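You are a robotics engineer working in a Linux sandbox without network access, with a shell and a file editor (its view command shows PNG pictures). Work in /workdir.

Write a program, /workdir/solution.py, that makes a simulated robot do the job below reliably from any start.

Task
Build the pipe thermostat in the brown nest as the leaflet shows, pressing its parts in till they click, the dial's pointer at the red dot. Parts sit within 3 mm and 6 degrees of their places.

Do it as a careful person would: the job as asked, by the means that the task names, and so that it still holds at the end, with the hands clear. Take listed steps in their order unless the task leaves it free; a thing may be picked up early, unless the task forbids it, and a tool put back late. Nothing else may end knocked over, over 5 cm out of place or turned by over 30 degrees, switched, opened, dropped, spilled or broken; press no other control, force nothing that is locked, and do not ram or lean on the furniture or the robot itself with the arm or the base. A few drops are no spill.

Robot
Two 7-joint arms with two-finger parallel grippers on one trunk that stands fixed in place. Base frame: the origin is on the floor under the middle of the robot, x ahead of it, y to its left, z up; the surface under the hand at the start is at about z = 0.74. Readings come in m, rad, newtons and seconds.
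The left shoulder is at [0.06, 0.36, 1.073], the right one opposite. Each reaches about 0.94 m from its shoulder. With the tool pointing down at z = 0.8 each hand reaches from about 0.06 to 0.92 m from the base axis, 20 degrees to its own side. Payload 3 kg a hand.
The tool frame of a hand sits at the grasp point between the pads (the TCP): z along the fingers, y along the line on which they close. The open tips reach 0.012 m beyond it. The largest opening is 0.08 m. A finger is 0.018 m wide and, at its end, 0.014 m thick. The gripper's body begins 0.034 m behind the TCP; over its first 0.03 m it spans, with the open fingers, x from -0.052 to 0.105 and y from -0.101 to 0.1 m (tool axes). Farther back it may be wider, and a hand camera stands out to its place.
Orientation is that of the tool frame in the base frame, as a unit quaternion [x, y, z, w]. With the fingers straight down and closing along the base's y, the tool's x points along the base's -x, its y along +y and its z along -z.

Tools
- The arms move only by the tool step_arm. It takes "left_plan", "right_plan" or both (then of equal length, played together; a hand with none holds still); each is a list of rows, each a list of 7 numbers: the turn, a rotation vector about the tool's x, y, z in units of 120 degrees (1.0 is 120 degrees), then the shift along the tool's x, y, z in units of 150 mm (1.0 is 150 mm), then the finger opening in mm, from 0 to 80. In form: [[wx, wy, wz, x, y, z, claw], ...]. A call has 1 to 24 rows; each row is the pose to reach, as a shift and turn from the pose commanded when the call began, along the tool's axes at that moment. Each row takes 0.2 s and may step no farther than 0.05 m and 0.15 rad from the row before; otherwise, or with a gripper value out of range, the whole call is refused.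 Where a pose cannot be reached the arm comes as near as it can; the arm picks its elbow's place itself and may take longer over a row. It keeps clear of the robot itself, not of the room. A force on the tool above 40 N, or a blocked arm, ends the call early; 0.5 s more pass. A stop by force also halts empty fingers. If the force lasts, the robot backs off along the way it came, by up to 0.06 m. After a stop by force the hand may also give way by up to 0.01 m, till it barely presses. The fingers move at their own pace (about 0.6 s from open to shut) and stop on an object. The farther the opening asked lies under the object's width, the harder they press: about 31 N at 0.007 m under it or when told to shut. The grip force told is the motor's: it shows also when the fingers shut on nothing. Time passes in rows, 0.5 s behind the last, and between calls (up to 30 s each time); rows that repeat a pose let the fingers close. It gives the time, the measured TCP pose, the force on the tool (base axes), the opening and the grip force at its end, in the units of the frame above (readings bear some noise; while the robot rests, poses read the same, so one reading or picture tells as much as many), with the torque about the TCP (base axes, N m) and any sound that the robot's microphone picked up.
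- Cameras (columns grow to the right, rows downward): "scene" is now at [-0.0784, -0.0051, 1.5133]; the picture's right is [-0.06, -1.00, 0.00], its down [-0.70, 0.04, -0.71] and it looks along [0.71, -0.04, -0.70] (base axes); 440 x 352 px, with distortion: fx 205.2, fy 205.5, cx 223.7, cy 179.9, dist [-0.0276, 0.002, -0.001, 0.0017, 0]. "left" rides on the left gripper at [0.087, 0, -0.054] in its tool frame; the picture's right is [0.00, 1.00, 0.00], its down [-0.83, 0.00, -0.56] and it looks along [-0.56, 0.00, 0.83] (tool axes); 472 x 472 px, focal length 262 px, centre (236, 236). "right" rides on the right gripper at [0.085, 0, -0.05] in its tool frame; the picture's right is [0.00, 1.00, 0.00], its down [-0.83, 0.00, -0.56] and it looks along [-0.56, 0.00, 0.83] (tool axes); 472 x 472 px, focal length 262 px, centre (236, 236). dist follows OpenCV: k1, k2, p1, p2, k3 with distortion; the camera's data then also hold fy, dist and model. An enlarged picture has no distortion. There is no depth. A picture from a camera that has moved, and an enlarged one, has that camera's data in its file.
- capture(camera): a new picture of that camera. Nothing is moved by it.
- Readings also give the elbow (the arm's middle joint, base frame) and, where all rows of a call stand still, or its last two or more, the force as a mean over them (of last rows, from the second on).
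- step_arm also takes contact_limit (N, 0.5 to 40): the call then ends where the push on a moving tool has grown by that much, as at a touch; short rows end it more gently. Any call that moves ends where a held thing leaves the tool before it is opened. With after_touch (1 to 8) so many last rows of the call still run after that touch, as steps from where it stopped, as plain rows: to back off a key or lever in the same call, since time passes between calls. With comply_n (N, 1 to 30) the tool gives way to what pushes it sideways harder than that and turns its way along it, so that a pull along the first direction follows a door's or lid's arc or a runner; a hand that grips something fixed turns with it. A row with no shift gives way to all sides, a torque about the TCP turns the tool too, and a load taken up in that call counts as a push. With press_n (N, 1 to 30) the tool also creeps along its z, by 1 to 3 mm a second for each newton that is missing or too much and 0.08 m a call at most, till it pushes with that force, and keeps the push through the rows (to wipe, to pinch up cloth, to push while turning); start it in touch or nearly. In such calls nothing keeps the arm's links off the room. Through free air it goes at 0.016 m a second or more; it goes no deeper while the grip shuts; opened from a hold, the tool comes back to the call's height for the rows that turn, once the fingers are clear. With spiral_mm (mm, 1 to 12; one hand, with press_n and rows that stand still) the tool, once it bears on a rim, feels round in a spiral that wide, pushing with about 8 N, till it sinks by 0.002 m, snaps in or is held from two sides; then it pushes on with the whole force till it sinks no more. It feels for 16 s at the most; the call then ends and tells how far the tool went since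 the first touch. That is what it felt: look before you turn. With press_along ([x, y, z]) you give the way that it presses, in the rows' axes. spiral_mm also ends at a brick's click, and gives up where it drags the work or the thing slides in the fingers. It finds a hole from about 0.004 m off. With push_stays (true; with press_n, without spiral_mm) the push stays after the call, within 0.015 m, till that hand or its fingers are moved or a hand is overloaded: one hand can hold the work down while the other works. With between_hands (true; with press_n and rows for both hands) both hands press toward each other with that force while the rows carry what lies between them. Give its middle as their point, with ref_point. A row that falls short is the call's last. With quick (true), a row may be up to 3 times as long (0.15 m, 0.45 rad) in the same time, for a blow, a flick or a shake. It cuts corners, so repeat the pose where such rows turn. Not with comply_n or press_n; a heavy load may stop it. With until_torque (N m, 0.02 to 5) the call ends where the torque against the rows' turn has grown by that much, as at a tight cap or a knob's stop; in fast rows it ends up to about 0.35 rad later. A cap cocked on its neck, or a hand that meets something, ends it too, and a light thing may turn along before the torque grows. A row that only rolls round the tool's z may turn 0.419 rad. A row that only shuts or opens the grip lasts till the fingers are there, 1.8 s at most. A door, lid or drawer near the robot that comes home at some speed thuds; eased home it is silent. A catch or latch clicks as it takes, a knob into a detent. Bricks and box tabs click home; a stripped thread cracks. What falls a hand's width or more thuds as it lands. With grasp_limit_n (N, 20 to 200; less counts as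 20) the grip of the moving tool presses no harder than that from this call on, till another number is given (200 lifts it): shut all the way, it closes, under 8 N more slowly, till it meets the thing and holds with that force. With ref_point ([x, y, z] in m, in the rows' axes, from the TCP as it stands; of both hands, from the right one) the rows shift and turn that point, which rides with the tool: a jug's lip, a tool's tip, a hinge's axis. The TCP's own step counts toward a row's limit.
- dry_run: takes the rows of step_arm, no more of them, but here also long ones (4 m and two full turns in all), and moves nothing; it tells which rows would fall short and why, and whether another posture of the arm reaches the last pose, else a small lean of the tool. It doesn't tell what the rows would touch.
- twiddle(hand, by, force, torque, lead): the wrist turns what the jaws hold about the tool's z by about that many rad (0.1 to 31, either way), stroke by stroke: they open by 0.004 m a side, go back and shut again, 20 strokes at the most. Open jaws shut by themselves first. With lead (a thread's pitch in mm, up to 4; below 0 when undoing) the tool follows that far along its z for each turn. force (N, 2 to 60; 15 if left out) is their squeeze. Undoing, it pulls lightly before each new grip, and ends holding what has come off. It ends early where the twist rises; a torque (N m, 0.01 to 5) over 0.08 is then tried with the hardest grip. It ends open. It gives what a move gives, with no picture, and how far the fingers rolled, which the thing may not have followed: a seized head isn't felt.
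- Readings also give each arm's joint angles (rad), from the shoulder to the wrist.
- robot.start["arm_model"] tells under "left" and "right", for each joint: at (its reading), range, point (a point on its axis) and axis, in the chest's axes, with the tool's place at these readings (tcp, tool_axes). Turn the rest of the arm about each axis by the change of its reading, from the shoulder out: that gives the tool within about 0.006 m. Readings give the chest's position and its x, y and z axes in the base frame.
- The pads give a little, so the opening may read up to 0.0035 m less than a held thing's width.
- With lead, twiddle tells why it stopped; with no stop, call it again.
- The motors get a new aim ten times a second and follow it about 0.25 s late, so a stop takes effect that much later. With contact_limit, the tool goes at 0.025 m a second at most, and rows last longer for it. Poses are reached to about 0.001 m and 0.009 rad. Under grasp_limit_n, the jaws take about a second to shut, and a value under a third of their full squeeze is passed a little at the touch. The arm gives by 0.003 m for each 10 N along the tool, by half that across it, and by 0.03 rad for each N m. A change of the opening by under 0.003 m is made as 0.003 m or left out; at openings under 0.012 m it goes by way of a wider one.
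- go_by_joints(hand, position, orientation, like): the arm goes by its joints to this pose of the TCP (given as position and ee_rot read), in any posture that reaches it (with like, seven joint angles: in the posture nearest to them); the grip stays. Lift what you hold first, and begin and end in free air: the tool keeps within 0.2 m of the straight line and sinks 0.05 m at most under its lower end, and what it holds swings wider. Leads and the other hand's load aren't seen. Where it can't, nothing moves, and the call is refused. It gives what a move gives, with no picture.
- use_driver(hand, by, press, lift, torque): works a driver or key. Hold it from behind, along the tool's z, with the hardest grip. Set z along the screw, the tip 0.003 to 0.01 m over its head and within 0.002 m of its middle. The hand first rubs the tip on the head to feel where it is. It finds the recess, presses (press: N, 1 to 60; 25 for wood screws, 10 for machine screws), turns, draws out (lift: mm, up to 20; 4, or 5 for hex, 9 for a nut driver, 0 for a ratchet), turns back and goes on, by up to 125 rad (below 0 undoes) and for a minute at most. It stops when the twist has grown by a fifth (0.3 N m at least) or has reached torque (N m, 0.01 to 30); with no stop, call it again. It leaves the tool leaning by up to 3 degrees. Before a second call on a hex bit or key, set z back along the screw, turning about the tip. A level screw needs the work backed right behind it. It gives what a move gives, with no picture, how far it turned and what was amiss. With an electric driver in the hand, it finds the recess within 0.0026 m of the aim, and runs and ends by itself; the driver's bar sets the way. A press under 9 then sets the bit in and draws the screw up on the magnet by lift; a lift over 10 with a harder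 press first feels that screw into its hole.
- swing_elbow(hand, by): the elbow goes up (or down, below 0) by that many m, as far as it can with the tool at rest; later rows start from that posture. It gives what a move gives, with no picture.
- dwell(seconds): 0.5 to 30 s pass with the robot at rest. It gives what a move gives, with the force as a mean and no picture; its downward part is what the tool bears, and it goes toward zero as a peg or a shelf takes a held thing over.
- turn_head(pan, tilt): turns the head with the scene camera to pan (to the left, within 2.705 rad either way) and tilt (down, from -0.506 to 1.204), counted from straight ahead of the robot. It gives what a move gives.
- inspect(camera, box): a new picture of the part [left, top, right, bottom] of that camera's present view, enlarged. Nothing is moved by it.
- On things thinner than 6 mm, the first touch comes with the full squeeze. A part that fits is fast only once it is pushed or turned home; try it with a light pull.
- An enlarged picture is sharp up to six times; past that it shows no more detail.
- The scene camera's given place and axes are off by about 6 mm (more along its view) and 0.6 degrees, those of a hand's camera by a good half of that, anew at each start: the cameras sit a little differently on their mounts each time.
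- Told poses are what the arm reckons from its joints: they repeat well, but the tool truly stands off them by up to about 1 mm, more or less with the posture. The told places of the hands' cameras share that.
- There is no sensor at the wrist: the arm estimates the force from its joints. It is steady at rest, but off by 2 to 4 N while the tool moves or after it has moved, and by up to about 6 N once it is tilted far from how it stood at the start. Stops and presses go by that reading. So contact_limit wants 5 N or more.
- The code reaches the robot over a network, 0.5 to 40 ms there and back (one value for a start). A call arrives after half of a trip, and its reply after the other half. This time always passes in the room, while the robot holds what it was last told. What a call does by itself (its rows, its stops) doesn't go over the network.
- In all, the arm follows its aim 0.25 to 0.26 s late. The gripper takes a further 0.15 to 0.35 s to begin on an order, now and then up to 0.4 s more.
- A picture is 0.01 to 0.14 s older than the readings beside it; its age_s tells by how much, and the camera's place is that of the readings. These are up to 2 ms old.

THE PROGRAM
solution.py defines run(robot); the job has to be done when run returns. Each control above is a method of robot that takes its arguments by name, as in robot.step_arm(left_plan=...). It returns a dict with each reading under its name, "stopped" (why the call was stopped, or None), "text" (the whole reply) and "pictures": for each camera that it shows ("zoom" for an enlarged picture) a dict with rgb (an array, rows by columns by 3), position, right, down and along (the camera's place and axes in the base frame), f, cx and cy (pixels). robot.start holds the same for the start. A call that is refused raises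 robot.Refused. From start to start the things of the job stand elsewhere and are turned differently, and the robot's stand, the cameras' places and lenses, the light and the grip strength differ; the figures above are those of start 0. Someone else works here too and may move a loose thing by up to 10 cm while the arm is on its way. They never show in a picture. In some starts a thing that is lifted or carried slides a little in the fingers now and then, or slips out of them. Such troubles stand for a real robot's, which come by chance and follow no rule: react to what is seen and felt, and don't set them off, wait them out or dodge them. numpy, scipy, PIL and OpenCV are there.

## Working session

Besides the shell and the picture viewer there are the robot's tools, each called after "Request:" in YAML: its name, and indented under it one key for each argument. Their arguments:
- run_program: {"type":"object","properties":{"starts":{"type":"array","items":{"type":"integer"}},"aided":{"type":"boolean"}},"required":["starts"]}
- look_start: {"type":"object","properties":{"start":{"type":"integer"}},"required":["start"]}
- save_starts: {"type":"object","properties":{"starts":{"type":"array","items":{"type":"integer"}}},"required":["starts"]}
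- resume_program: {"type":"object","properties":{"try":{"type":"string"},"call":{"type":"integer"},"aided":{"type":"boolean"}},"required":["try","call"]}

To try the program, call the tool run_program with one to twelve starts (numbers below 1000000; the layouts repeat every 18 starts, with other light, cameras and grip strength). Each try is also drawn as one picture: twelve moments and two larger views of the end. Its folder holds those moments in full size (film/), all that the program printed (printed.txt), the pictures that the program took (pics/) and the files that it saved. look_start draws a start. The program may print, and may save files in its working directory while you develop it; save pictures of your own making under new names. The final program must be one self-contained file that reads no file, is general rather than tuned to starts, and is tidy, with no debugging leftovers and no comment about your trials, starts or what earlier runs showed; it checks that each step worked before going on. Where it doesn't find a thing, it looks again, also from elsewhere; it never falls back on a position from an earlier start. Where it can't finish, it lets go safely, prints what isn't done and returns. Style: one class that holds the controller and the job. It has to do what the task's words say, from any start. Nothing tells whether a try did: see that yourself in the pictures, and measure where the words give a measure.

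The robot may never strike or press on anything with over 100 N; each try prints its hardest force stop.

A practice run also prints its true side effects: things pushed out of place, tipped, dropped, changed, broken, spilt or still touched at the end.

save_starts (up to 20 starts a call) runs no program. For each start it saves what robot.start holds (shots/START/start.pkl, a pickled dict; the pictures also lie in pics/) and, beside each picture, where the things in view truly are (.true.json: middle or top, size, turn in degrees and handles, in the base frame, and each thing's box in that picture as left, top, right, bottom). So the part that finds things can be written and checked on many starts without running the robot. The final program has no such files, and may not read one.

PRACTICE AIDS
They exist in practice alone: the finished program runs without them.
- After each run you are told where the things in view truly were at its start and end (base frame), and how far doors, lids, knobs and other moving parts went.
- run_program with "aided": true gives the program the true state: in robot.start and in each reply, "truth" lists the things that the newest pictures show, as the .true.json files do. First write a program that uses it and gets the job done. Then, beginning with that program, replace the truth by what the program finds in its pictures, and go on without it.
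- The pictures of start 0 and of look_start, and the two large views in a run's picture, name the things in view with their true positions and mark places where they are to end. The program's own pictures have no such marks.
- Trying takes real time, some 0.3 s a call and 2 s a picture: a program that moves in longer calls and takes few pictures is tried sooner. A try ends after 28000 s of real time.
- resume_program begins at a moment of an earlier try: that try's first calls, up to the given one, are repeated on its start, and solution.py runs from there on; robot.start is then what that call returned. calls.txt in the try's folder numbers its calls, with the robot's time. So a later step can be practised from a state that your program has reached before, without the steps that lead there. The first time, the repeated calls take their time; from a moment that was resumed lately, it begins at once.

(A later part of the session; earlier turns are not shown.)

View /workdir/view/a.png

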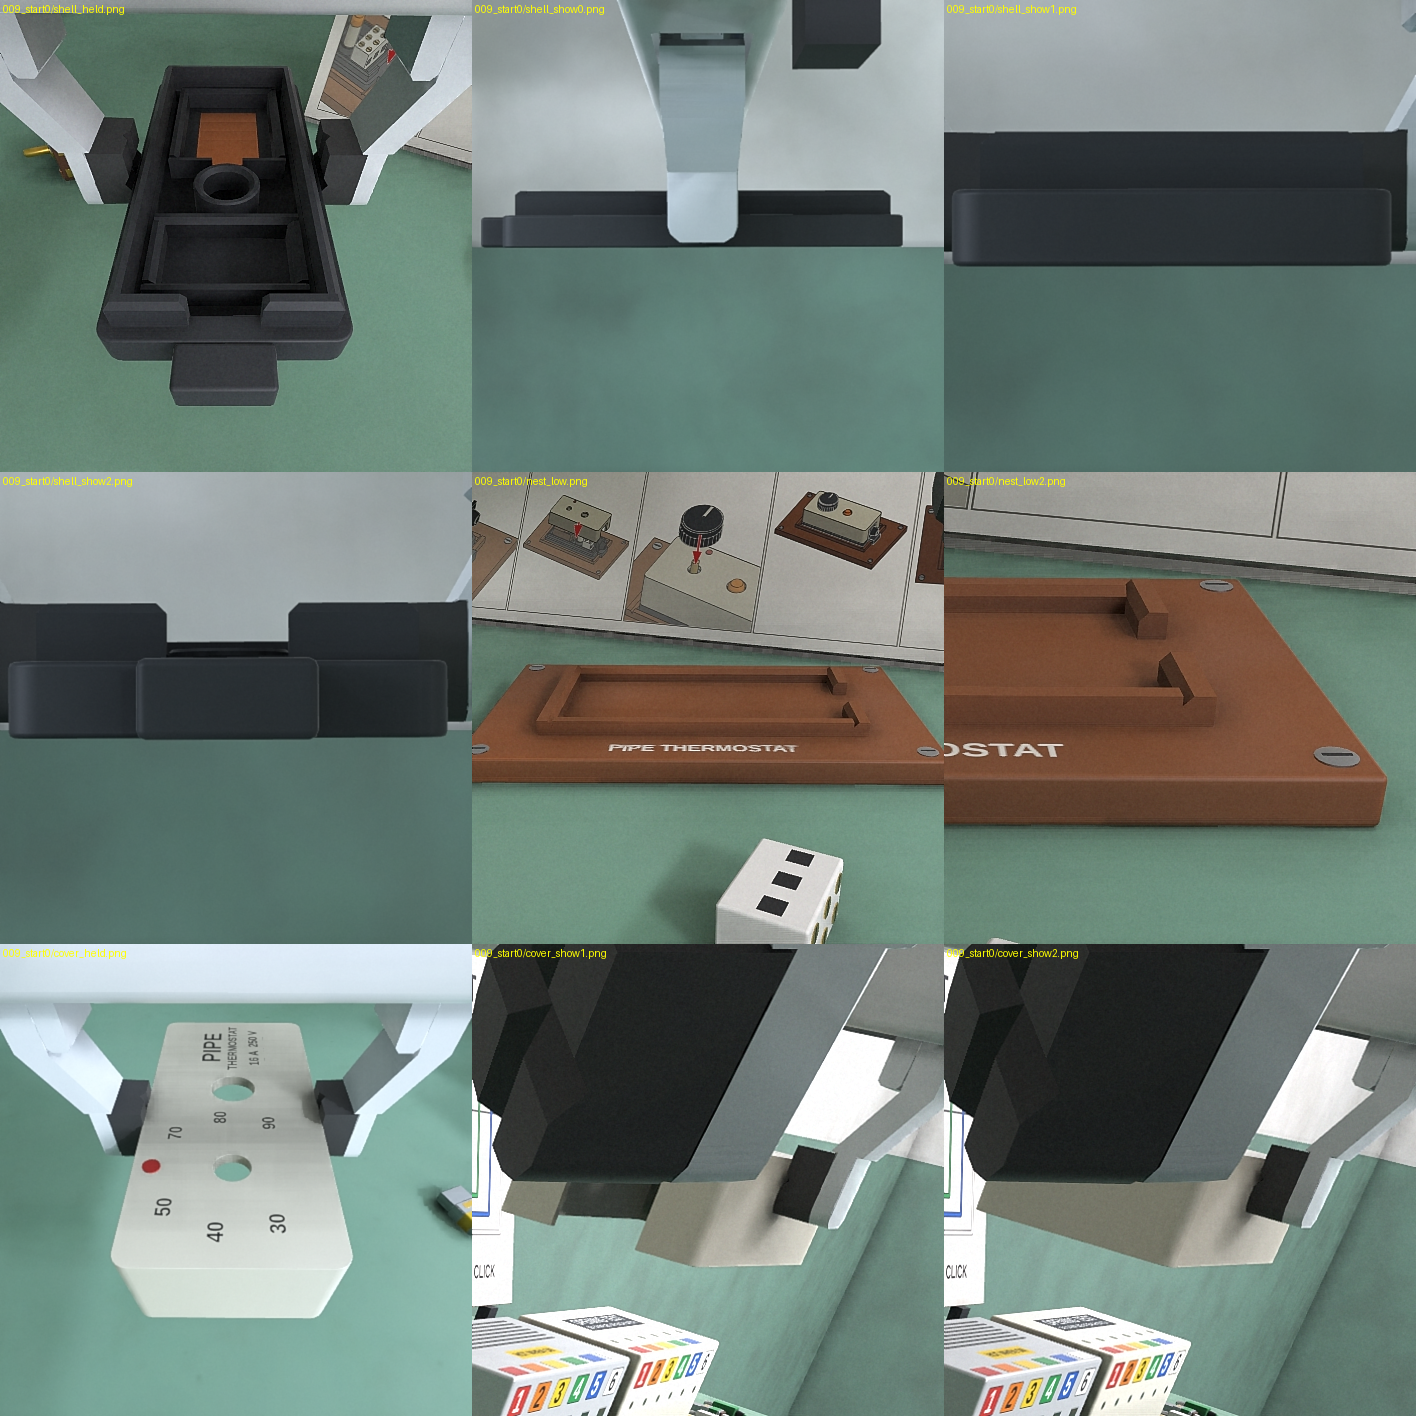

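View /workdir/view/b.png

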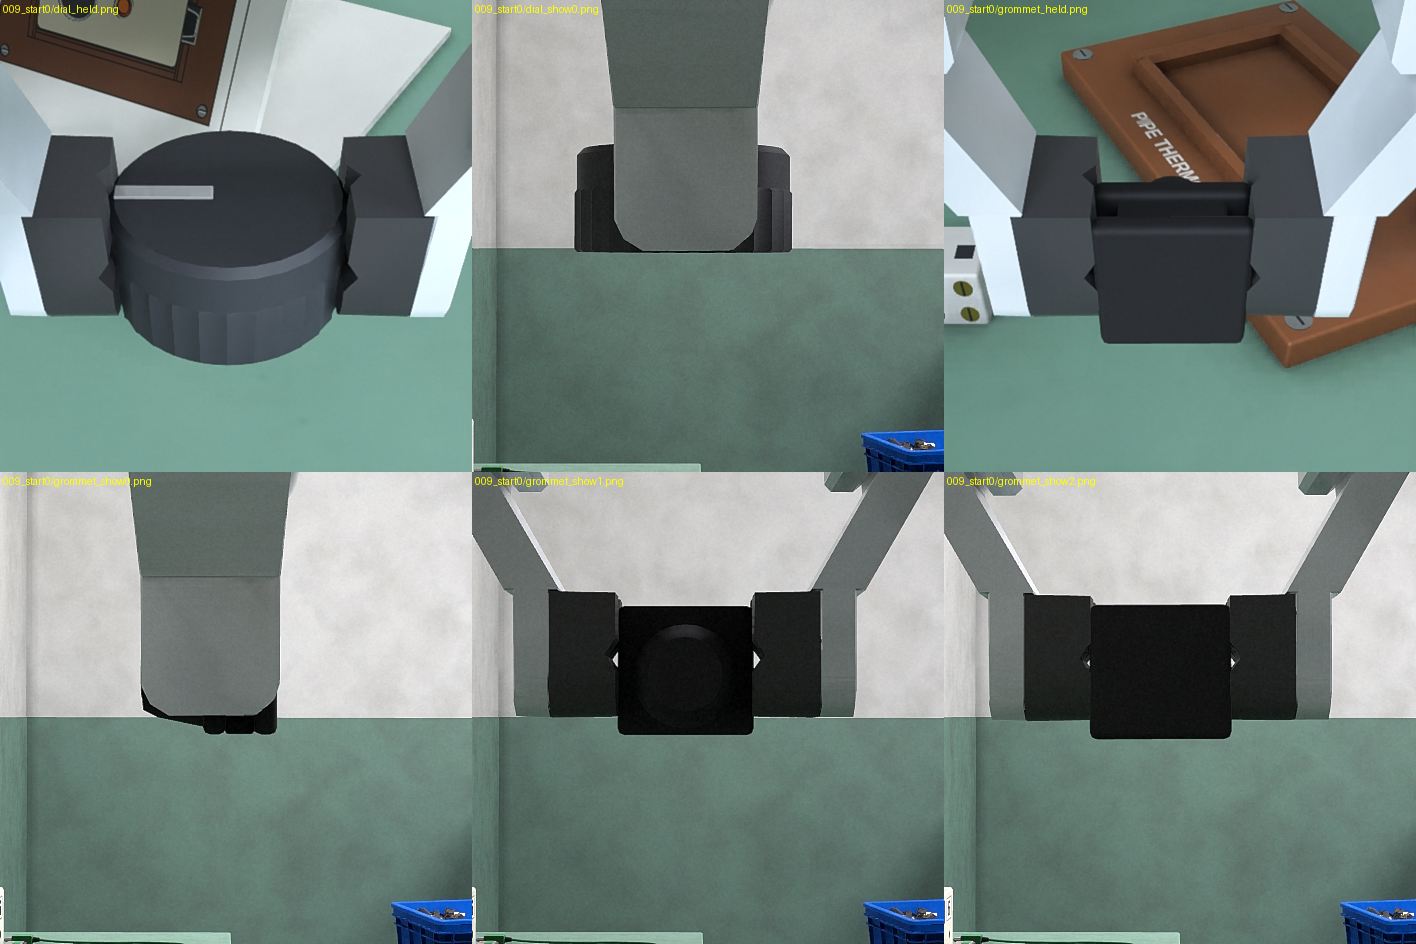

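```bash
cd /workdir && ls && ls src dev runs && wc -l src/* dev/*.py && cat src/a_geom.py
```

```text
dev
grid.py
kin0.py
lib0.py
mont.py
ortho.py
pics
runs
shots
solution.py
src
start0
view
dev:
dims.pkl
dims.py
exp1.py
init.pkl
init.py
pm.py
proxy.py
rect.py

runs:
002_start1
003_start0
004_start0
005_start0
006_start0
007_start0
008_start0
009_start0

src:
a_geom.py
b_init.py
c_vision.py
d_arm.py
  182 src/a_geom.py
   22 src/b_init.py
  138 src/c_vision.py
  122 src/d_arm.py
   62 dev/dims.py
   26 dev/exp1.py
   14 dev/init.py
   52 dev/pm.py
   28 dev/proxy.py
   19 dev/rect.py
  665 total
"""Builds the pipe thermostat in its nest.

Every part is known by its shape.  The hand cameras fit these shapes to what they see, a planner
picks grips that the arms can reach, and each part is pressed home and checked before the next.
Lengths are in metres, except in the shapes and grips, which are given in millimetres.
"""
from types import SimpleNamespace as Record

import cv2
import numpy as np
from scipy.spatial.transform import Rotation

MM = 0.001
DEG = np.pi / 180
X, Y, Z = np.eye(3)
HANDS = ("left", "right")
TABLE_Z = 0.74
COLOURS = {"table": (110, 150, 130), "black": (42, 43, 47), "white": (195, 198, 192), "brown": (88, 62, 50),
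           "nest": (140, 88, 62), "orange": (200, 112, 52), "brass": (150, 132, 50), "red": (180, 60, 60),
           "steel": (135, 145, 148)}


# ---------------------------------------------------------------------------------- poses

def pose(shift=(0, 0, 0), turn=(0, 0, 0)):
    """The 4 x 4 pose with this shift and this rotation vector or matrix."""
    result = np.eye(4)
    turn = np.array(turn, float)
    result[:3, :3] = turn if turn.ndim == 2 else Rotation.from_rotvec(turn).as_matrix()
    result[:3, 3] = shift
    return result


def inverse(t):
    return pose(-t[:3, :3].T @ t[:3, 3], t[:3, :3].T)


def moved(t, points):
    return np.asarray(points) @ t[:3, :3].T + t[:3, 3]


def twist(t):
    """Shift and rotation vector of a pose, as six numbers."""
    return np.r_[t[:3, 3], Rotation.from_matrix(t[:3, :3]).as_rotvec()]


def unit(vectors):
    return vectors / (np.linalg.norm(vectors, axis=-1, keepdims=True) + 1e-12)


# --------------------------------------------------------------------------------- shapes

def loft(rings, colour, rounding=0.0):
    """A convex body through rings of corners: its corners, face planes and edges."""
    rings = np.array(rings, float) * MM
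    count, size = rings.shape[:2]
    corners = rings.reshape(-1, 3)
    index = np.arange(count * size).reshape(count, size)
    faces = [index[0], index[-1]] + [index[[k, k, k + 1, k + 1], [i, (i + 1) % size, (i + 1) % size, i]]
                                     for k in range(count - 1) for i in range(size)]
    planes, sides = [], {}
    for face in faces:
        ring = corners[face] - corners[face].mean(0)
        normal = np.cross(ring, np.roll(ring, -1, 0)).sum(0)
        normal /= np.linalg.norm(normal) * np.sign(normal @ (corners[face].mean(0) - corners.mean(0)))
        planes.append(np.r_[normal, -normal @ corners[face].mean(0)])
        for a, b in zip(face, np.roll(face, -1)):
            sides.setdefault((min(a, b), max(a, b)), []).append(normal)
    edges = [(corners[a], corners[b], *normals) for (a, b), normals in sides.items()]
    return Record(corners=corners, planes=np.array(planes), edges=edges, colour=colour, under=None,
                  rounding=rounding * MM)


def decal(outline, normal, colour, under):
    """A flat patch of one colour on a face of another."""
    corners = np.array(outline, float) * MM
    edges = [(a, b, normal, unit(np.cross(b - a, normal)) * np.sign(np.cross(b - a, normal) @ (a - corners.mean(0))))
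             for a, b in zip(corners, np.roll(corners, -1, 0))]
    return Record(corners=corners, planes=None, edges=edges, colour=colour, under=under, rounding=0.0)


def rectangle(a0, a1, b0, b1, level, axis=2, radius=0.0):
    """Outline across an axis; a and b are the other two axes in their order."""
    outline = np.array([(a1, b1), (a0, b1), (a0, b0), (a1, b0)], float)
    if radius:
        angles = (np.arange(4)[:, None] + np.linspace(0, 1, 4)) * np.pi / 2
        centres = outline - radius * np.sign(outline - outline.mean(0))
        outline = (centres[:, None] + radius * np.stack([np.cos(angles), np.sin(angles)], -1)).reshape(-1, 2)
    return np.insert(outline, axis, level, axis=1)


def circle(a, b, radius, level, axis=2, sides=24):
    angles = np.arange(sides) * 2 * np.pi / sides
    return np.insert(np.c_[a + radius * np.cos(angles), b + radius * np.sin(angles)], axis, level, axis=1)


def box(x0, x1, y0, y1, z0, z1, colour, rounding=0.0, radius=0.0):
    return loft([rectangle(x0, x1, y0, y1, z, 2, radius) for z in (z0, z1)], colour, rounding)


def lathe(profile, colour, a=0.0, b=0.0, axis=2):
    return loft([circle(a, b, radius, level, axis) for radius, level in profile], colour)


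def rail(axis, start, end, profile, colour):
    """A bar along x or y with a cross-section of (sideways, height) corners."""
    return loft([np.insert(np.array(profile, float), axis, level, axis=1) for level in (start, end)], colour)


def fence(x, half_x, half_y, thick, z0, z1, bevel, colour, gap=0.0, outward=False):
    """Four bevelled walls round a pocket; the wall at +x may have a gap."""
    def section(inner, side):
        inside, outside = inner, inner + side * thick
        if outward:
            inside, outside, side = outside, inside, -side
        return [(inside, z0), (outside, z0), (outside, z1), (inside + side * bevel, z1), (inside, z1 - bevel)]

    wide = half_y + thick
    ends = [(-wide, -gap), (gap, wide)] if gap else [(-wide, wide)]
    return ([rail(0, x - half_x, x + half_x, section(side * half_y, side), colour) for side in (-1, 1)]
            + [rail(1, -wide, wide, section(x - half_x, -1), colour)]
            + [rail(1, a, b, section(x + half_x, 1), colour) for a, b in ends])


def shape(pieces, spacing=1.0):
    """Joins bodies and decals into one shape with sample points along all edges."""
    names = list(COLOURS)
    rows = []
    for piece in pieces:
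        for a, b, first, second in piece.edges:
            count = max(1, int(np.linalg.norm(b - a) / (spacing * MM) + 0.41))
            tail = [*unit(b - a), *first, *second, piece.rounding, names.index(piece.colour),
                    names.index(piece.under) if piece.under else -1]
            rows += [[*(a + (b - a) * (k + 0.5) / count), *tail] for k in range(count)]
    rows = np.array(rows)
    bodies = [piece for piece in pieces if piece.planes is not None]
    corners = np.vstack([body.corners for body in bodies])
    return Record(points=rows[:, :3], along=rows[:, 3:6], first=rows[:, 6:9], second=rows[:, 9:12],
                  rounding=rows[:, 12], colour=rows[:, 13].astype(int), under=rows[:, 14].astype(int),
                  planes=np.vstack([body.planes for body in bodies]),
                  starts=np.cumsum([0] + [len(body.planes) for body in bodies[:-1]]),
                  body_colours=np.array([names.index(body.colour) for body in bodies]),
                  corners=corners, low=corners.min(0), high=corners.max(0),
                  middle=(corners.min(0) + corners.max(0)) / 2,
                  radius=np.linalg.norm(np.ptp(corners, axis=0)) / 2)


def cast(things, eye, targets):
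    """Distance from the eye to the first body on the ray through each target, and that body's colour."""
    rays = unit(targets - eye)
    depth, colour = np.full(len(rays), np.inf), np.zeros(len(rays), int)
    for form, place in things:
        offset = (moved(inverse(place), eye) @ form.planes[:, :3].T + form.planes[:, 3])[None]
        slope = rays @ place[:3, :3] @ form.planes[:, :3].T
        slope[np.abs(slope) < 1e-9] = 1e-9
        crossing = -offset / slope
        enter = np.maximum.reduceat(np.where(slope < 0, crossing, -np.inf), form.starts, axis=1)
        leave = np.minimum.reduceat(np.where(slope > 0, crossing, np.inf), form.starts, axis=1)
        enter[(enter > leave) | (enter < 0)] = np.inf
        nearer = enter.min(1) < depth
        depth[nearer], colour[nearer] = enter.min(1)[nearer], form.body_colours[enter.argmin(1)][nearer]
    return depth, colour


def project(view, points):
    local = moved(inverse(view.pose), points)
    return view.centre + view.f * local[..., :2] / np.maximum(local[..., 2:], 1e-3)


def on_level(view, pixels, z):
    """Where the rays through these pixels meet the level z."""
    rays = np.insert((np.asarray(pixels, float) - view.centre) / view.f, 2, 1.0, axis=-1) @ view.pose[:3, :3].T
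    return view.pose[:3, 3] + rays * (z - view.pose[2, 3]) / np.minimum(rays[..., 2:], -1e-3)


def tones(rgb):
    """Brightness, redness and yellowness on a log scale, so that steps do not depend on the light."""
    r, g, b = np.moveaxis(np.log(np.asarray(rgb, np.float32) + 18), -1, 0)
    return np.stack([(r + g + b) / 3, 2.5 * (r - g), 1.2 * (g - b)], -1)


TONES = tones(list(COLOURS.values()))
```

```bash
cd /workdir && cat src/b_init.py src/d_arm.py src/c_vision.py dev/proxy.py
```

```text
STRETCHED = 0.6


def upright(yaw=0.0, tilt=0.0):
    """A tool pointing down; at yaw 0 its camera is on the robot's side, and a tilt raises the camera."""
    return pose(turn=Z * yaw) @ pose(turn=Y * (np.pi + tilt))


class ThermostatBuilder:
    def __init__(self, robot):
        self.robot = robot
        self.state = dict(robot.start)
        self.aim = {hand: self.tool(hand) for hand in HANDS}
        self.opening = {hand: 0.08 for hand in HANDS}
        self.shoulder = {hand: np.array(robot.start["arm_model"][hand]["point"][0][:2]) for hand in HANDS}
        self.mount = {hand: np.eye(4) for hand in HANDS}
        self.lens = {}
        for hand in HANDS:
            view = self.as_view(hand, robot.start["pictures"][hand])
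            self.lens[hand] = Record(on_tool=inverse(view.tool) @ view.told, f=view.f, centre=view.centre,
                                     size=len(view.rgb))

    # --------------------------------------------------------------------------- kinematics

    def forward(self, hand, joints):
        """Tool poses, joint points and joint axes for rows of joint angles."""
        model = self.robot.start["arm_model"][hand]
        chest = np.array(self.robot.start["chest position"])
        turn, shift = np.tile(np.eye(3), (len(joints), 1, 1)), np.zeros((len(joints), 3))
        points, axes = [], []
        for k, (point, axis) in enumerate(zip(np.array(model["point"]) + chest, unit(np.array(model["axis"])))):
            points.append(turn @ point + shift)
            axes.append(turn @ axis)
            turn = turn @ Rotation.from_rotvec(np.outer(joints[:, k] - model["at"][k], axis)).as_matrix()
            shift = points[-1] - turn @ point
        tools = np.tile(np.eye(4), (len(joints), 1, 1))
        tools[:, :3, :3] = turn @ Rotation.from_matrix(np.transpose(model["tool_axes"])).as_matrix()
        tools[:, :3, 3] = turn @ (model["tcp"] + chest) + shift
        return tools, np.stack(points, 1), np.stack(axes, 1)

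    def postures(self, hand, tools):
        """Joint angles with the elbow upright for each tool pose, and whether the arm has room there."""
        tools = np.reshape(tools, (-1, 4, 4))
        limits = np.array(self.robot.start["arm_model"][hand]["range"])
        side = 1 if hand == "right" else -1
        bearing = np.arctan2(*(tools[:, :2, 3] - self.shoulder[hand]).T[::-1])
        joints = np.tile([0, 0.8, 0, 1.5, 0, 0.9, 0], (len(tools), 1))
        joints[:, 0] = side * bearing
        joints[:, 6] = side * (bearing - np.arctan2(-tools[:, 0, 1], tools[:, 1, 1]))
        for _ in range(22):
            now, points, axes = self.forward(hand, joints)
            askew = Rotation.from_matrix(tools[:, :3, :3] @ now[:, :3, :3].transpose(0, 2, 1)).as_rotvec()
            miss = np.c_[tools[:, :3, 3] - now[:, :3, 3], 0.3 * askew]
            slope = np.concatenate([np.cross(axes, now[:, None, :3, 3] - points), 0.3 * axes], 2)
            slope[:, 2] = 0
            change = np.linalg.solve(slope @ slope.transpose(0, 2, 1) + 1e-4 * np.eye(7), slope @ miss[..., None])[..., 0]
            joints += change * 0.4 / np.maximum(np.abs(change).max(1, keepdims=True), 0.4)
            joints[:, 3] = np.maximum(joints[:, 3], STRETCHED - 0.05)
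        joints[:, 6] = (joints[:, 6] - limits[6].mean() + np.pi) % (2 * np.pi) + limits[6].mean() - np.pi
        inside = ((joints > limits[:, 0] + 0.1) & (joints < limits[:, 1] - 0.1)).all(1)
        return joints, (inside & (np.linalg.norm(miss, axis=1) < 0.5 * MM) & (joints[:, 3] > STRETCHED)
                        & (joints[:, 5] > 0.15) & (np.abs(joints[:, 4]) < 1.7))

    # ------------------------------------------------------------------------------- moving

    def tool(self, hand):
        """The measured pose of a hand's tool."""
        return pose(self.state[hand + "_position"], Rotation.from_quat(self.state[hand + "_ee_rot"]).as_matrix())

    def width(self, hand):
        return self.state[hand + "_gripper_width"]

    def force(self, hand):
        return np.array(self.state[hand + "_ft_force"])

    def play(self, hand, targets, **options):
        """Moves the tool through up to 24 poses; tells whether it got to the last."""
        rows = []
        for target in targets:
            step = twist(inverse(self.aim[hand]) @ target)
            rows.append([*(step[3:] / (120 * DEG)), *(step[:3] / 0.15), self.opening[hand] / MM])
        reply = self.robot.step_arm(**{hand + "_plan": np.array(rows).tolist()}, **options)
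        self.state.update(reply)
        drifted = "press_n" in options or "comply_n" in options
        arrived = not reply["stopped"] and "out of reach" not in reply["text"]
        self.aim[hand] = targets[-1] if arrived and not drifted else self.tool(hand)
        return arrived

    def slide(self, hand, target, pace=0.02, rest=0, **options):
        """Moves the tool along a straight line, by pace a row at most."""
        while True:
            start = self.aim[hand]
            step = twist(inverse(start) @ target)
            count = int(max(np.linalg.norm(step[:3]) / pace, np.linalg.norm(step[3:]) / 0.08)) + 1
            parts = np.minimum(np.arange(1, min(count + rest, 24) + 1) / count, 1)
            if not self.play(hand, [start @ pose(step[:3] * k, step[3:] * k) for k in parts], **options):
                return False
            if parts[-1] == 1:
                return True

    def settle(self, hand, target):
        """Takes the tool to a pose close by and makes up for what it falls short of it."""
        self.slide(hand, target, 0.005)
        for _ in range(3):
            miss = twist(inverse(self.tool(hand)) @ target)
            if np.linalg.norm(miss[:3]) < 0.3 * MM and np.linalg.norm(miss[3:]) < 0.3 * DEG:
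                break
            self.slide(hand, self.aim[hand] @ pose(miss[:3], miss[3:]), 0.005)

    def set_fingers(self, hand, opening):
        self.opening[hand] = float(np.clip(opening, 0, 0.08))
        self.play(hand, [self.aim[hand]] * 5)

    def swing(self, hand, target, joints):
        """One move by the joints; tells whether the tool arrived."""
        try:
            reply = self.robot.go_by_joints(hand=hand, position=target[:3, 3].tolist(), like=joints.tolist(),
                                            orientation=Rotation.from_matrix(target[:3, :3]).as_quat().tolist())
        except self.robot.Refused:
            return False
        self.state.update(reply)
        arrived = not reply["stopped"] and np.linalg.norm(self.tool(hand)[:3, 3] - target[:3, 3]) < 3 * MM
        self.aim[hand] = target if arrived else self.tool(hand)
        return arrived

    # ----------------------------------------------------------------------------- pictures

    def as_view(self, hand, picture):
        """A picture with the camera's pose, corrected by what is known of its mount."""
        axes = Rotation.from_matrix(np.c_[picture["right"], picture["down"], picture["along"]]).as_matrix()
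        told = pose(picture["position"], axes)
        return Record(rgb=np.ascontiguousarray(picture["rgb"]), told=told, pose=told @ self.mount[hand],
                      f=picture["f"], centre=np.array([picture["cx"], picture["cy"]]) - 0.5, tool=self.tool(hand))

    def enlarge(self, hand, box):
        return self.as_view(hand, self.robot.inspect(camera=hand, box=[int(v) for v in box])["pictures"]["zoom"])

    def photograph(self, hand, point, radius):
        """An enlarged picture of the ball round a point."""
        lens = self.lens[hand]
        view = Record(pose=self.tool(hand) @ lens.on_tool @ self.mount[hand], f=lens.f, centre=lens.centre)
        half = int(np.clip(lens.f * radius / moved(inverse(view.pose), point)[2], lens.size / 12, lens.size / 2))
        u, v = np.clip(project(view, point), half, lens.size - half).astype(int)
        return self.enlarge(hand, (u - half, v - half, u + half, v + half))
    # ------------------------------------------------------------------------ fitting shapes

    @staticmethod
    def edge_points(form, place, eye, chosen):
        """The chosen edge samples in the room, moved onto the rounded surface, and their outward direction."""
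        own_eye = moved(inverse(place), eye)
        points, first, second = form.points[chosen], form.first[chosen], form.second[chosen]
        sight = unit(own_eye - points)
        flat = form.under[chosen] >= 0
        rim = ~flat & ((sight * first).sum(1) * (sight * second).sum(1) < 0)
        across = unit(np.cross(form.along[chosen], sight))
        across *= np.sign((across * np.where(flat[:, None], second, first + second)).sum(1, keepdims=True))
        surface = np.where(rim[:, None], across, unit(first + second))
        points = points + form.rounding[chosen, None] * (surface - first - second)
        return moved(place, points), across @ place[:3, :3].T

    def visible_edges(self, form, place, view, others=()):
        """Edge samples that the view shows, each with the step of tone that is expected across it."""
        eye = view.pose[:3, 3]
        sight = unit(moved(inverse(place), eye) - form.points)
        first, second = (sight * form.first).sum(1), (sight * form.second).sum(1)
        flat = form.under >= 0
        rim = ~flat & (first * second < 0)
        crease = ~flat & (np.minimum(first, second) > 0.05) & ((form.first * form.second).sum(1) < 0.8)
        chosen = np.flatnonzero(rim | crease | flat & (first > 0.2))
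        points, across = self.edge_points(form, place, eye, chosen)
        pixels = project(view, points)
        distance = np.linalg.norm(points - eye, axis=1)
        things = [(form, place), *others]
        inner = cast(things, eye, points - 0.3 * MM * across)[0]
        outer, behind = cast(things, eye, points + 0.6 * MM * across)
        floor = (eye[2] - TABLE_Z) / np.maximum(unit(eye - points)[:, 2], 1e-3)
        behind = np.where(flat[chosen], form.under[chosen], np.where(outer < floor, behind, 0))
        keep = ((np.minimum(inner, outer) > distance - 2.5 * MM) & (inner < distance + 8 * MM)
                & (pixels > 4).all(1) & (pixels < np.array(view.rgb.shape[1::-1]) - 5).all(1))
        normals = unit(project(view, points + 0.1 * MM * across) - pixels)
        tangents = unit(project(view, points + 0.1 * MM * form.along[chosen] @ place[:3, :3].T) - pixels)
        normals = unit(normals - tangents * (normals * tangents).sum(1, keepdims=True))
        step = np.where(crease[chosen, None], 0, TONES[behind] - TONES[form.colour[chosen]])
        return Record(chosen=chosen[keep], pixels=pixels[keep], normals=normals[keep], step=step[keep],
                      strong=np.abs(step[keep]).sum(1) > 0.1, scale=view.f / distance[keep])

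    @staticmethod
    def measure_edges(view, edges, reach):
        """Looks up to reach across each edge; gives the offset in pixels and how clear the edge is."""
        pitch = max(0.5, reach * np.median(edges.scale) / 14)
        count = max(4, int(reach * np.median(edges.scale) / pitch + 1))
        half = max(1, int(round(2.0 / pitch)))
        offsets = np.arange(-count - half - 2, count + half + 3) * pitch
        line = edges.pixels[:, None] + offsets[:, None] * edges.normals[:, None]
        sideways = edges.normals[:, None, ::-1] * (1, -1) * max(1.2, pitch)
        rgb = sum(cv2.remap(view.rgb, (line + k * sideways).astype(np.float32), None, cv2.INTER_LINEAR,
                            borderMode=cv2.BORDER_REPLICATE).astype(np.float32) for k in (-1, 0, 1)) / 3
        tone = tones(rgb)
        jump = (tone[:, 2 * half:] - tone[:, :-2 * half])[:, 2:-2]
        expected = edges.step / ((edges.step ** 2).sum(1, keepdims=True) + 1e-6)
        clear = np.where(edges.strong[:, None], np.einsum("nsc,nc->ns", jump, expected) / 0.5,
                         np.abs(jump[..., 0]) / 0.35)
        slope = np.linalg.norm(rgb[:, 2:] - rgb[:, :-2], axis=-1)[:, half - 1:len(offsets) - half - 1]
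        peak = (slope[:, 2:-2] >= slope[:, 1:-3]) & (slope[:, 2:-2] >= slope[:, 3:-1])
        merit = np.tanh(np.maximum(clear, 0)) * peak * np.exp(-0.8 * (np.arange(-count, count + 1) / count) ** 2)
        best, rows = merit.argmax(1), np.arange(len(rgb))
        window = slope[rows[:, None], best[:, None] + np.arange(5)]
        window = (window - 0.7 * window.min(1, keepdims=True)) ** 2 + 1e-6
        offset = (best - count + window @ np.arange(-2, 3) / window.sum(1)) * pitch
        return offset, np.clip(clear[rows, best], 0, 1) * peak[rows, best]

    def fit(self, form, place, views, axes, spread, others=(), reaches=(2.5, 1.5, 0.8, 0.5, 0.5), prior=None):
        """Moves a shape onto its edges in the views, held to a prior pose by a spread along the axes."""
        frame = pose(moved(place, form.middle), axes)
        start = place if prior is None else prior
        state = twist(inverse(frame) @ place @ inverse(start) @ frame)
        stiffness = np.diag(1 / np.square(spread))
        support = 0.0
        for reach in reaches:
            slopes, misses, weights, strong = [], [], [], []
            for view in views:
                edges = self.visible_edges(form, place, view, others)
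                if len(edges.chosen) < 8:
                    continue
                offset, clear = self.measure_edges(view, edges, reach * MM)
                points = self.edge_points(form, place, view.pose[:3, 3], edges.chosen)[0]
                nudges = [frame @ pose(d[:3], d[3:]) @ inverse(frame) for d in np.eye(6) * 1e-5]
                slopes.append(np.stack([((project(view, moved(nudge, points)) - edges.pixels) * edges.normals).sum(1)
                                        for nudge in nudges], 1) * 1e5 / edges.scale[:, None])
                misses.append(offset / edges.scale)
                weights.append(clear)
                strong.append(np.where(edges.strong, np.maximum(0.4 * MM, 1.2 / edges.scale), 0))
            if not slopes:
                return Record(place=place, support=0.0, seen=0)
            slopes, misses, clear, band = (np.concatenate(a) for a in (slopes, misses, weights, strong))
            weights = clear ** 2 * np.where(band > 0, 1, 0.25)
            weights *= 25 * len(views) / max(weights.sum(), 25) / (0.15 * MM) ** 2
            change = np.zeros(6)
            for width in (1.0, 0.6, 0.4, 0.3):
                robust = weights / (1 + ((misses - slopes @ change) / (width * reach * MM)) ** 2) ** 2
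                change = np.linalg.solve(slopes.T @ (robust[:, None] * slopes) + stiffness,
                                         slopes.T @ (robust * misses) - stiffness @ state)
            state = state + change
            place = frame @ pose(state[:3], state[3:]) @ inverse(frame) @ start
            support = (clear * (np.abs(misses - slopes @ change) < band)).sum() / max((band > 0).sum(), 1)
        return Record(place=place, support=support, seen=int((band > 0).sum()))

    def search(self, form, places, view, radius, others=(), keep=4):
        """Slides each of the places across the picture by up to radius; gives those that match best."""
        middle = moved(places[0], form.middle)
        scale = view.f / np.linalg.norm(middle - view.pose[:3, 3])
        shrink = min(1.0, 1 / (scale * max(0.6 * MM, form.radius / 45, radius / 40)))
        small = cv2.resize(view.rgb, None, fx=shrink, fy=shrink, interpolation=cv2.INTER_AREA)
        span = int(radius * scale * shrink) + 1
        tone = np.pad(tones(cv2.GaussianBlur(small.astype(np.float32), (0, 0), 0.7)),
                      ((span + 2,) * 2, (span + 2,) * 2, (0, 0)), mode="edge")
        rightward, downward = (np.gradient(tone, axis=axis) * 3 for axis in (1, 0))
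        maps, found = {}, []
        for place in places:
            edges = self.visible_edges(form, place, view, others)
            strong = np.flatnonzero(edges.strong)
            strong = strong[::len(strong) // 150 + 1]
            total = np.zeros((2 * span + 1,) * 2, np.float32)
            for k in strong:
                way = int(round(np.arctan2(edges.normals[k, 1], edges.normals[k, 0]) * 8 / np.pi)) % 16
                key = (way, *edges.step[k])
                if key not in maps:
                    jump = rightward * np.cos(way * np.pi / 8) + downward * np.sin(way * np.pi / 8)
                    match = jump @ edges.step[k] / (edges.step[k] @ edges.step[k])
                    maps[key] = np.clip(match / 0.5 - 0.1, 0, 1).astype(np.float32)
                u, v = ((edges.pixels[k] + 0.5) * shrink).astype(int) + 2
                total += maps[key][v:v + 2 * span + 1, u:u + 2 * span + 1]
            if len(strong) > 15:
                v, u = np.unravel_index(total.argmax(), total.shape)
                middle = moved(place, form.middle)
                there = on_level(view, project(view, middle) + (np.array([u, v]) - span) / shrink, middle[2])
                found.append((total[v, u] / len(strong), pose(there - middle) @ place))
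        best = []
        for _, place in sorted(found, key=lambda item: -item[0]):
            if len(best) < keep and all(np.linalg.norm(twist(inverse(b) @ place)[3:]) > 20 * DEG for b in best):
                best.append(place)
        return best


# ---- development only
import pickle, time, sys
from PIL import Image
class Proxy:
    def __init__(s, robot):
        s._r=robot; s.start=robot.start; s.Refused=robot.Refused; s.n=0; s.f=open('log.txt','w'); s.truth={}
        s._t(robot.start)
    def _t(s,r):
        for t in r.get('truth') or []: s.truth[t['name']]=t
    def note(s,*a):
        print(*a); print('##',*a,file=s.f,flush=True)
    def __getattr__(s,name):
        def call(**kw):
            s.n+=1
            short={k:(('%d rows last %s'%(len(v),np.round(np.array(v[-1])*[120,120,120,150,150,150,1],1).tolist())) if k.endswith('plan') else np.round(v,3).tolist() if isinstance(v,list) else v) for k,v in kw.items()}
            try: r=getattr(s._r,name)(**kw)
            except s.Refused as e:
                print(s.n,name,short,'REFUSED',e,file=s.f,flush=True); s.n-=1; raise
            s._t(r)
            h=kw.get('hand') or ('left' if 'left_plan' in kw else 'right' if 'right_plan' in kw else None)
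            extra=[l for l in r['text'].split('\n') if not l.startswith(('time','left_','right_','chest','head pan','left joints','right joints','stops so','truth'))]
            print(s.n,name,short,'' if h is None or 'time' not in r else '-> t%.1f %s F%s w%.1f g%.0f'%(r['time'],np.round(np.array(r[h+'_position'])*1000,1).tolist(),r[h+'_ft_force'],r[h+'_gripper_width']*1000,r[h+'_finger_force']),'' if name=='inspect' else ' | '.join(extra),file=s.f,flush=True)
            return r
        return call
def keep(view,name):
    pickle.dump(view,open(name+'.pkl','wb')); Image.fromarray(view.rgb).save(name+'.png')
```

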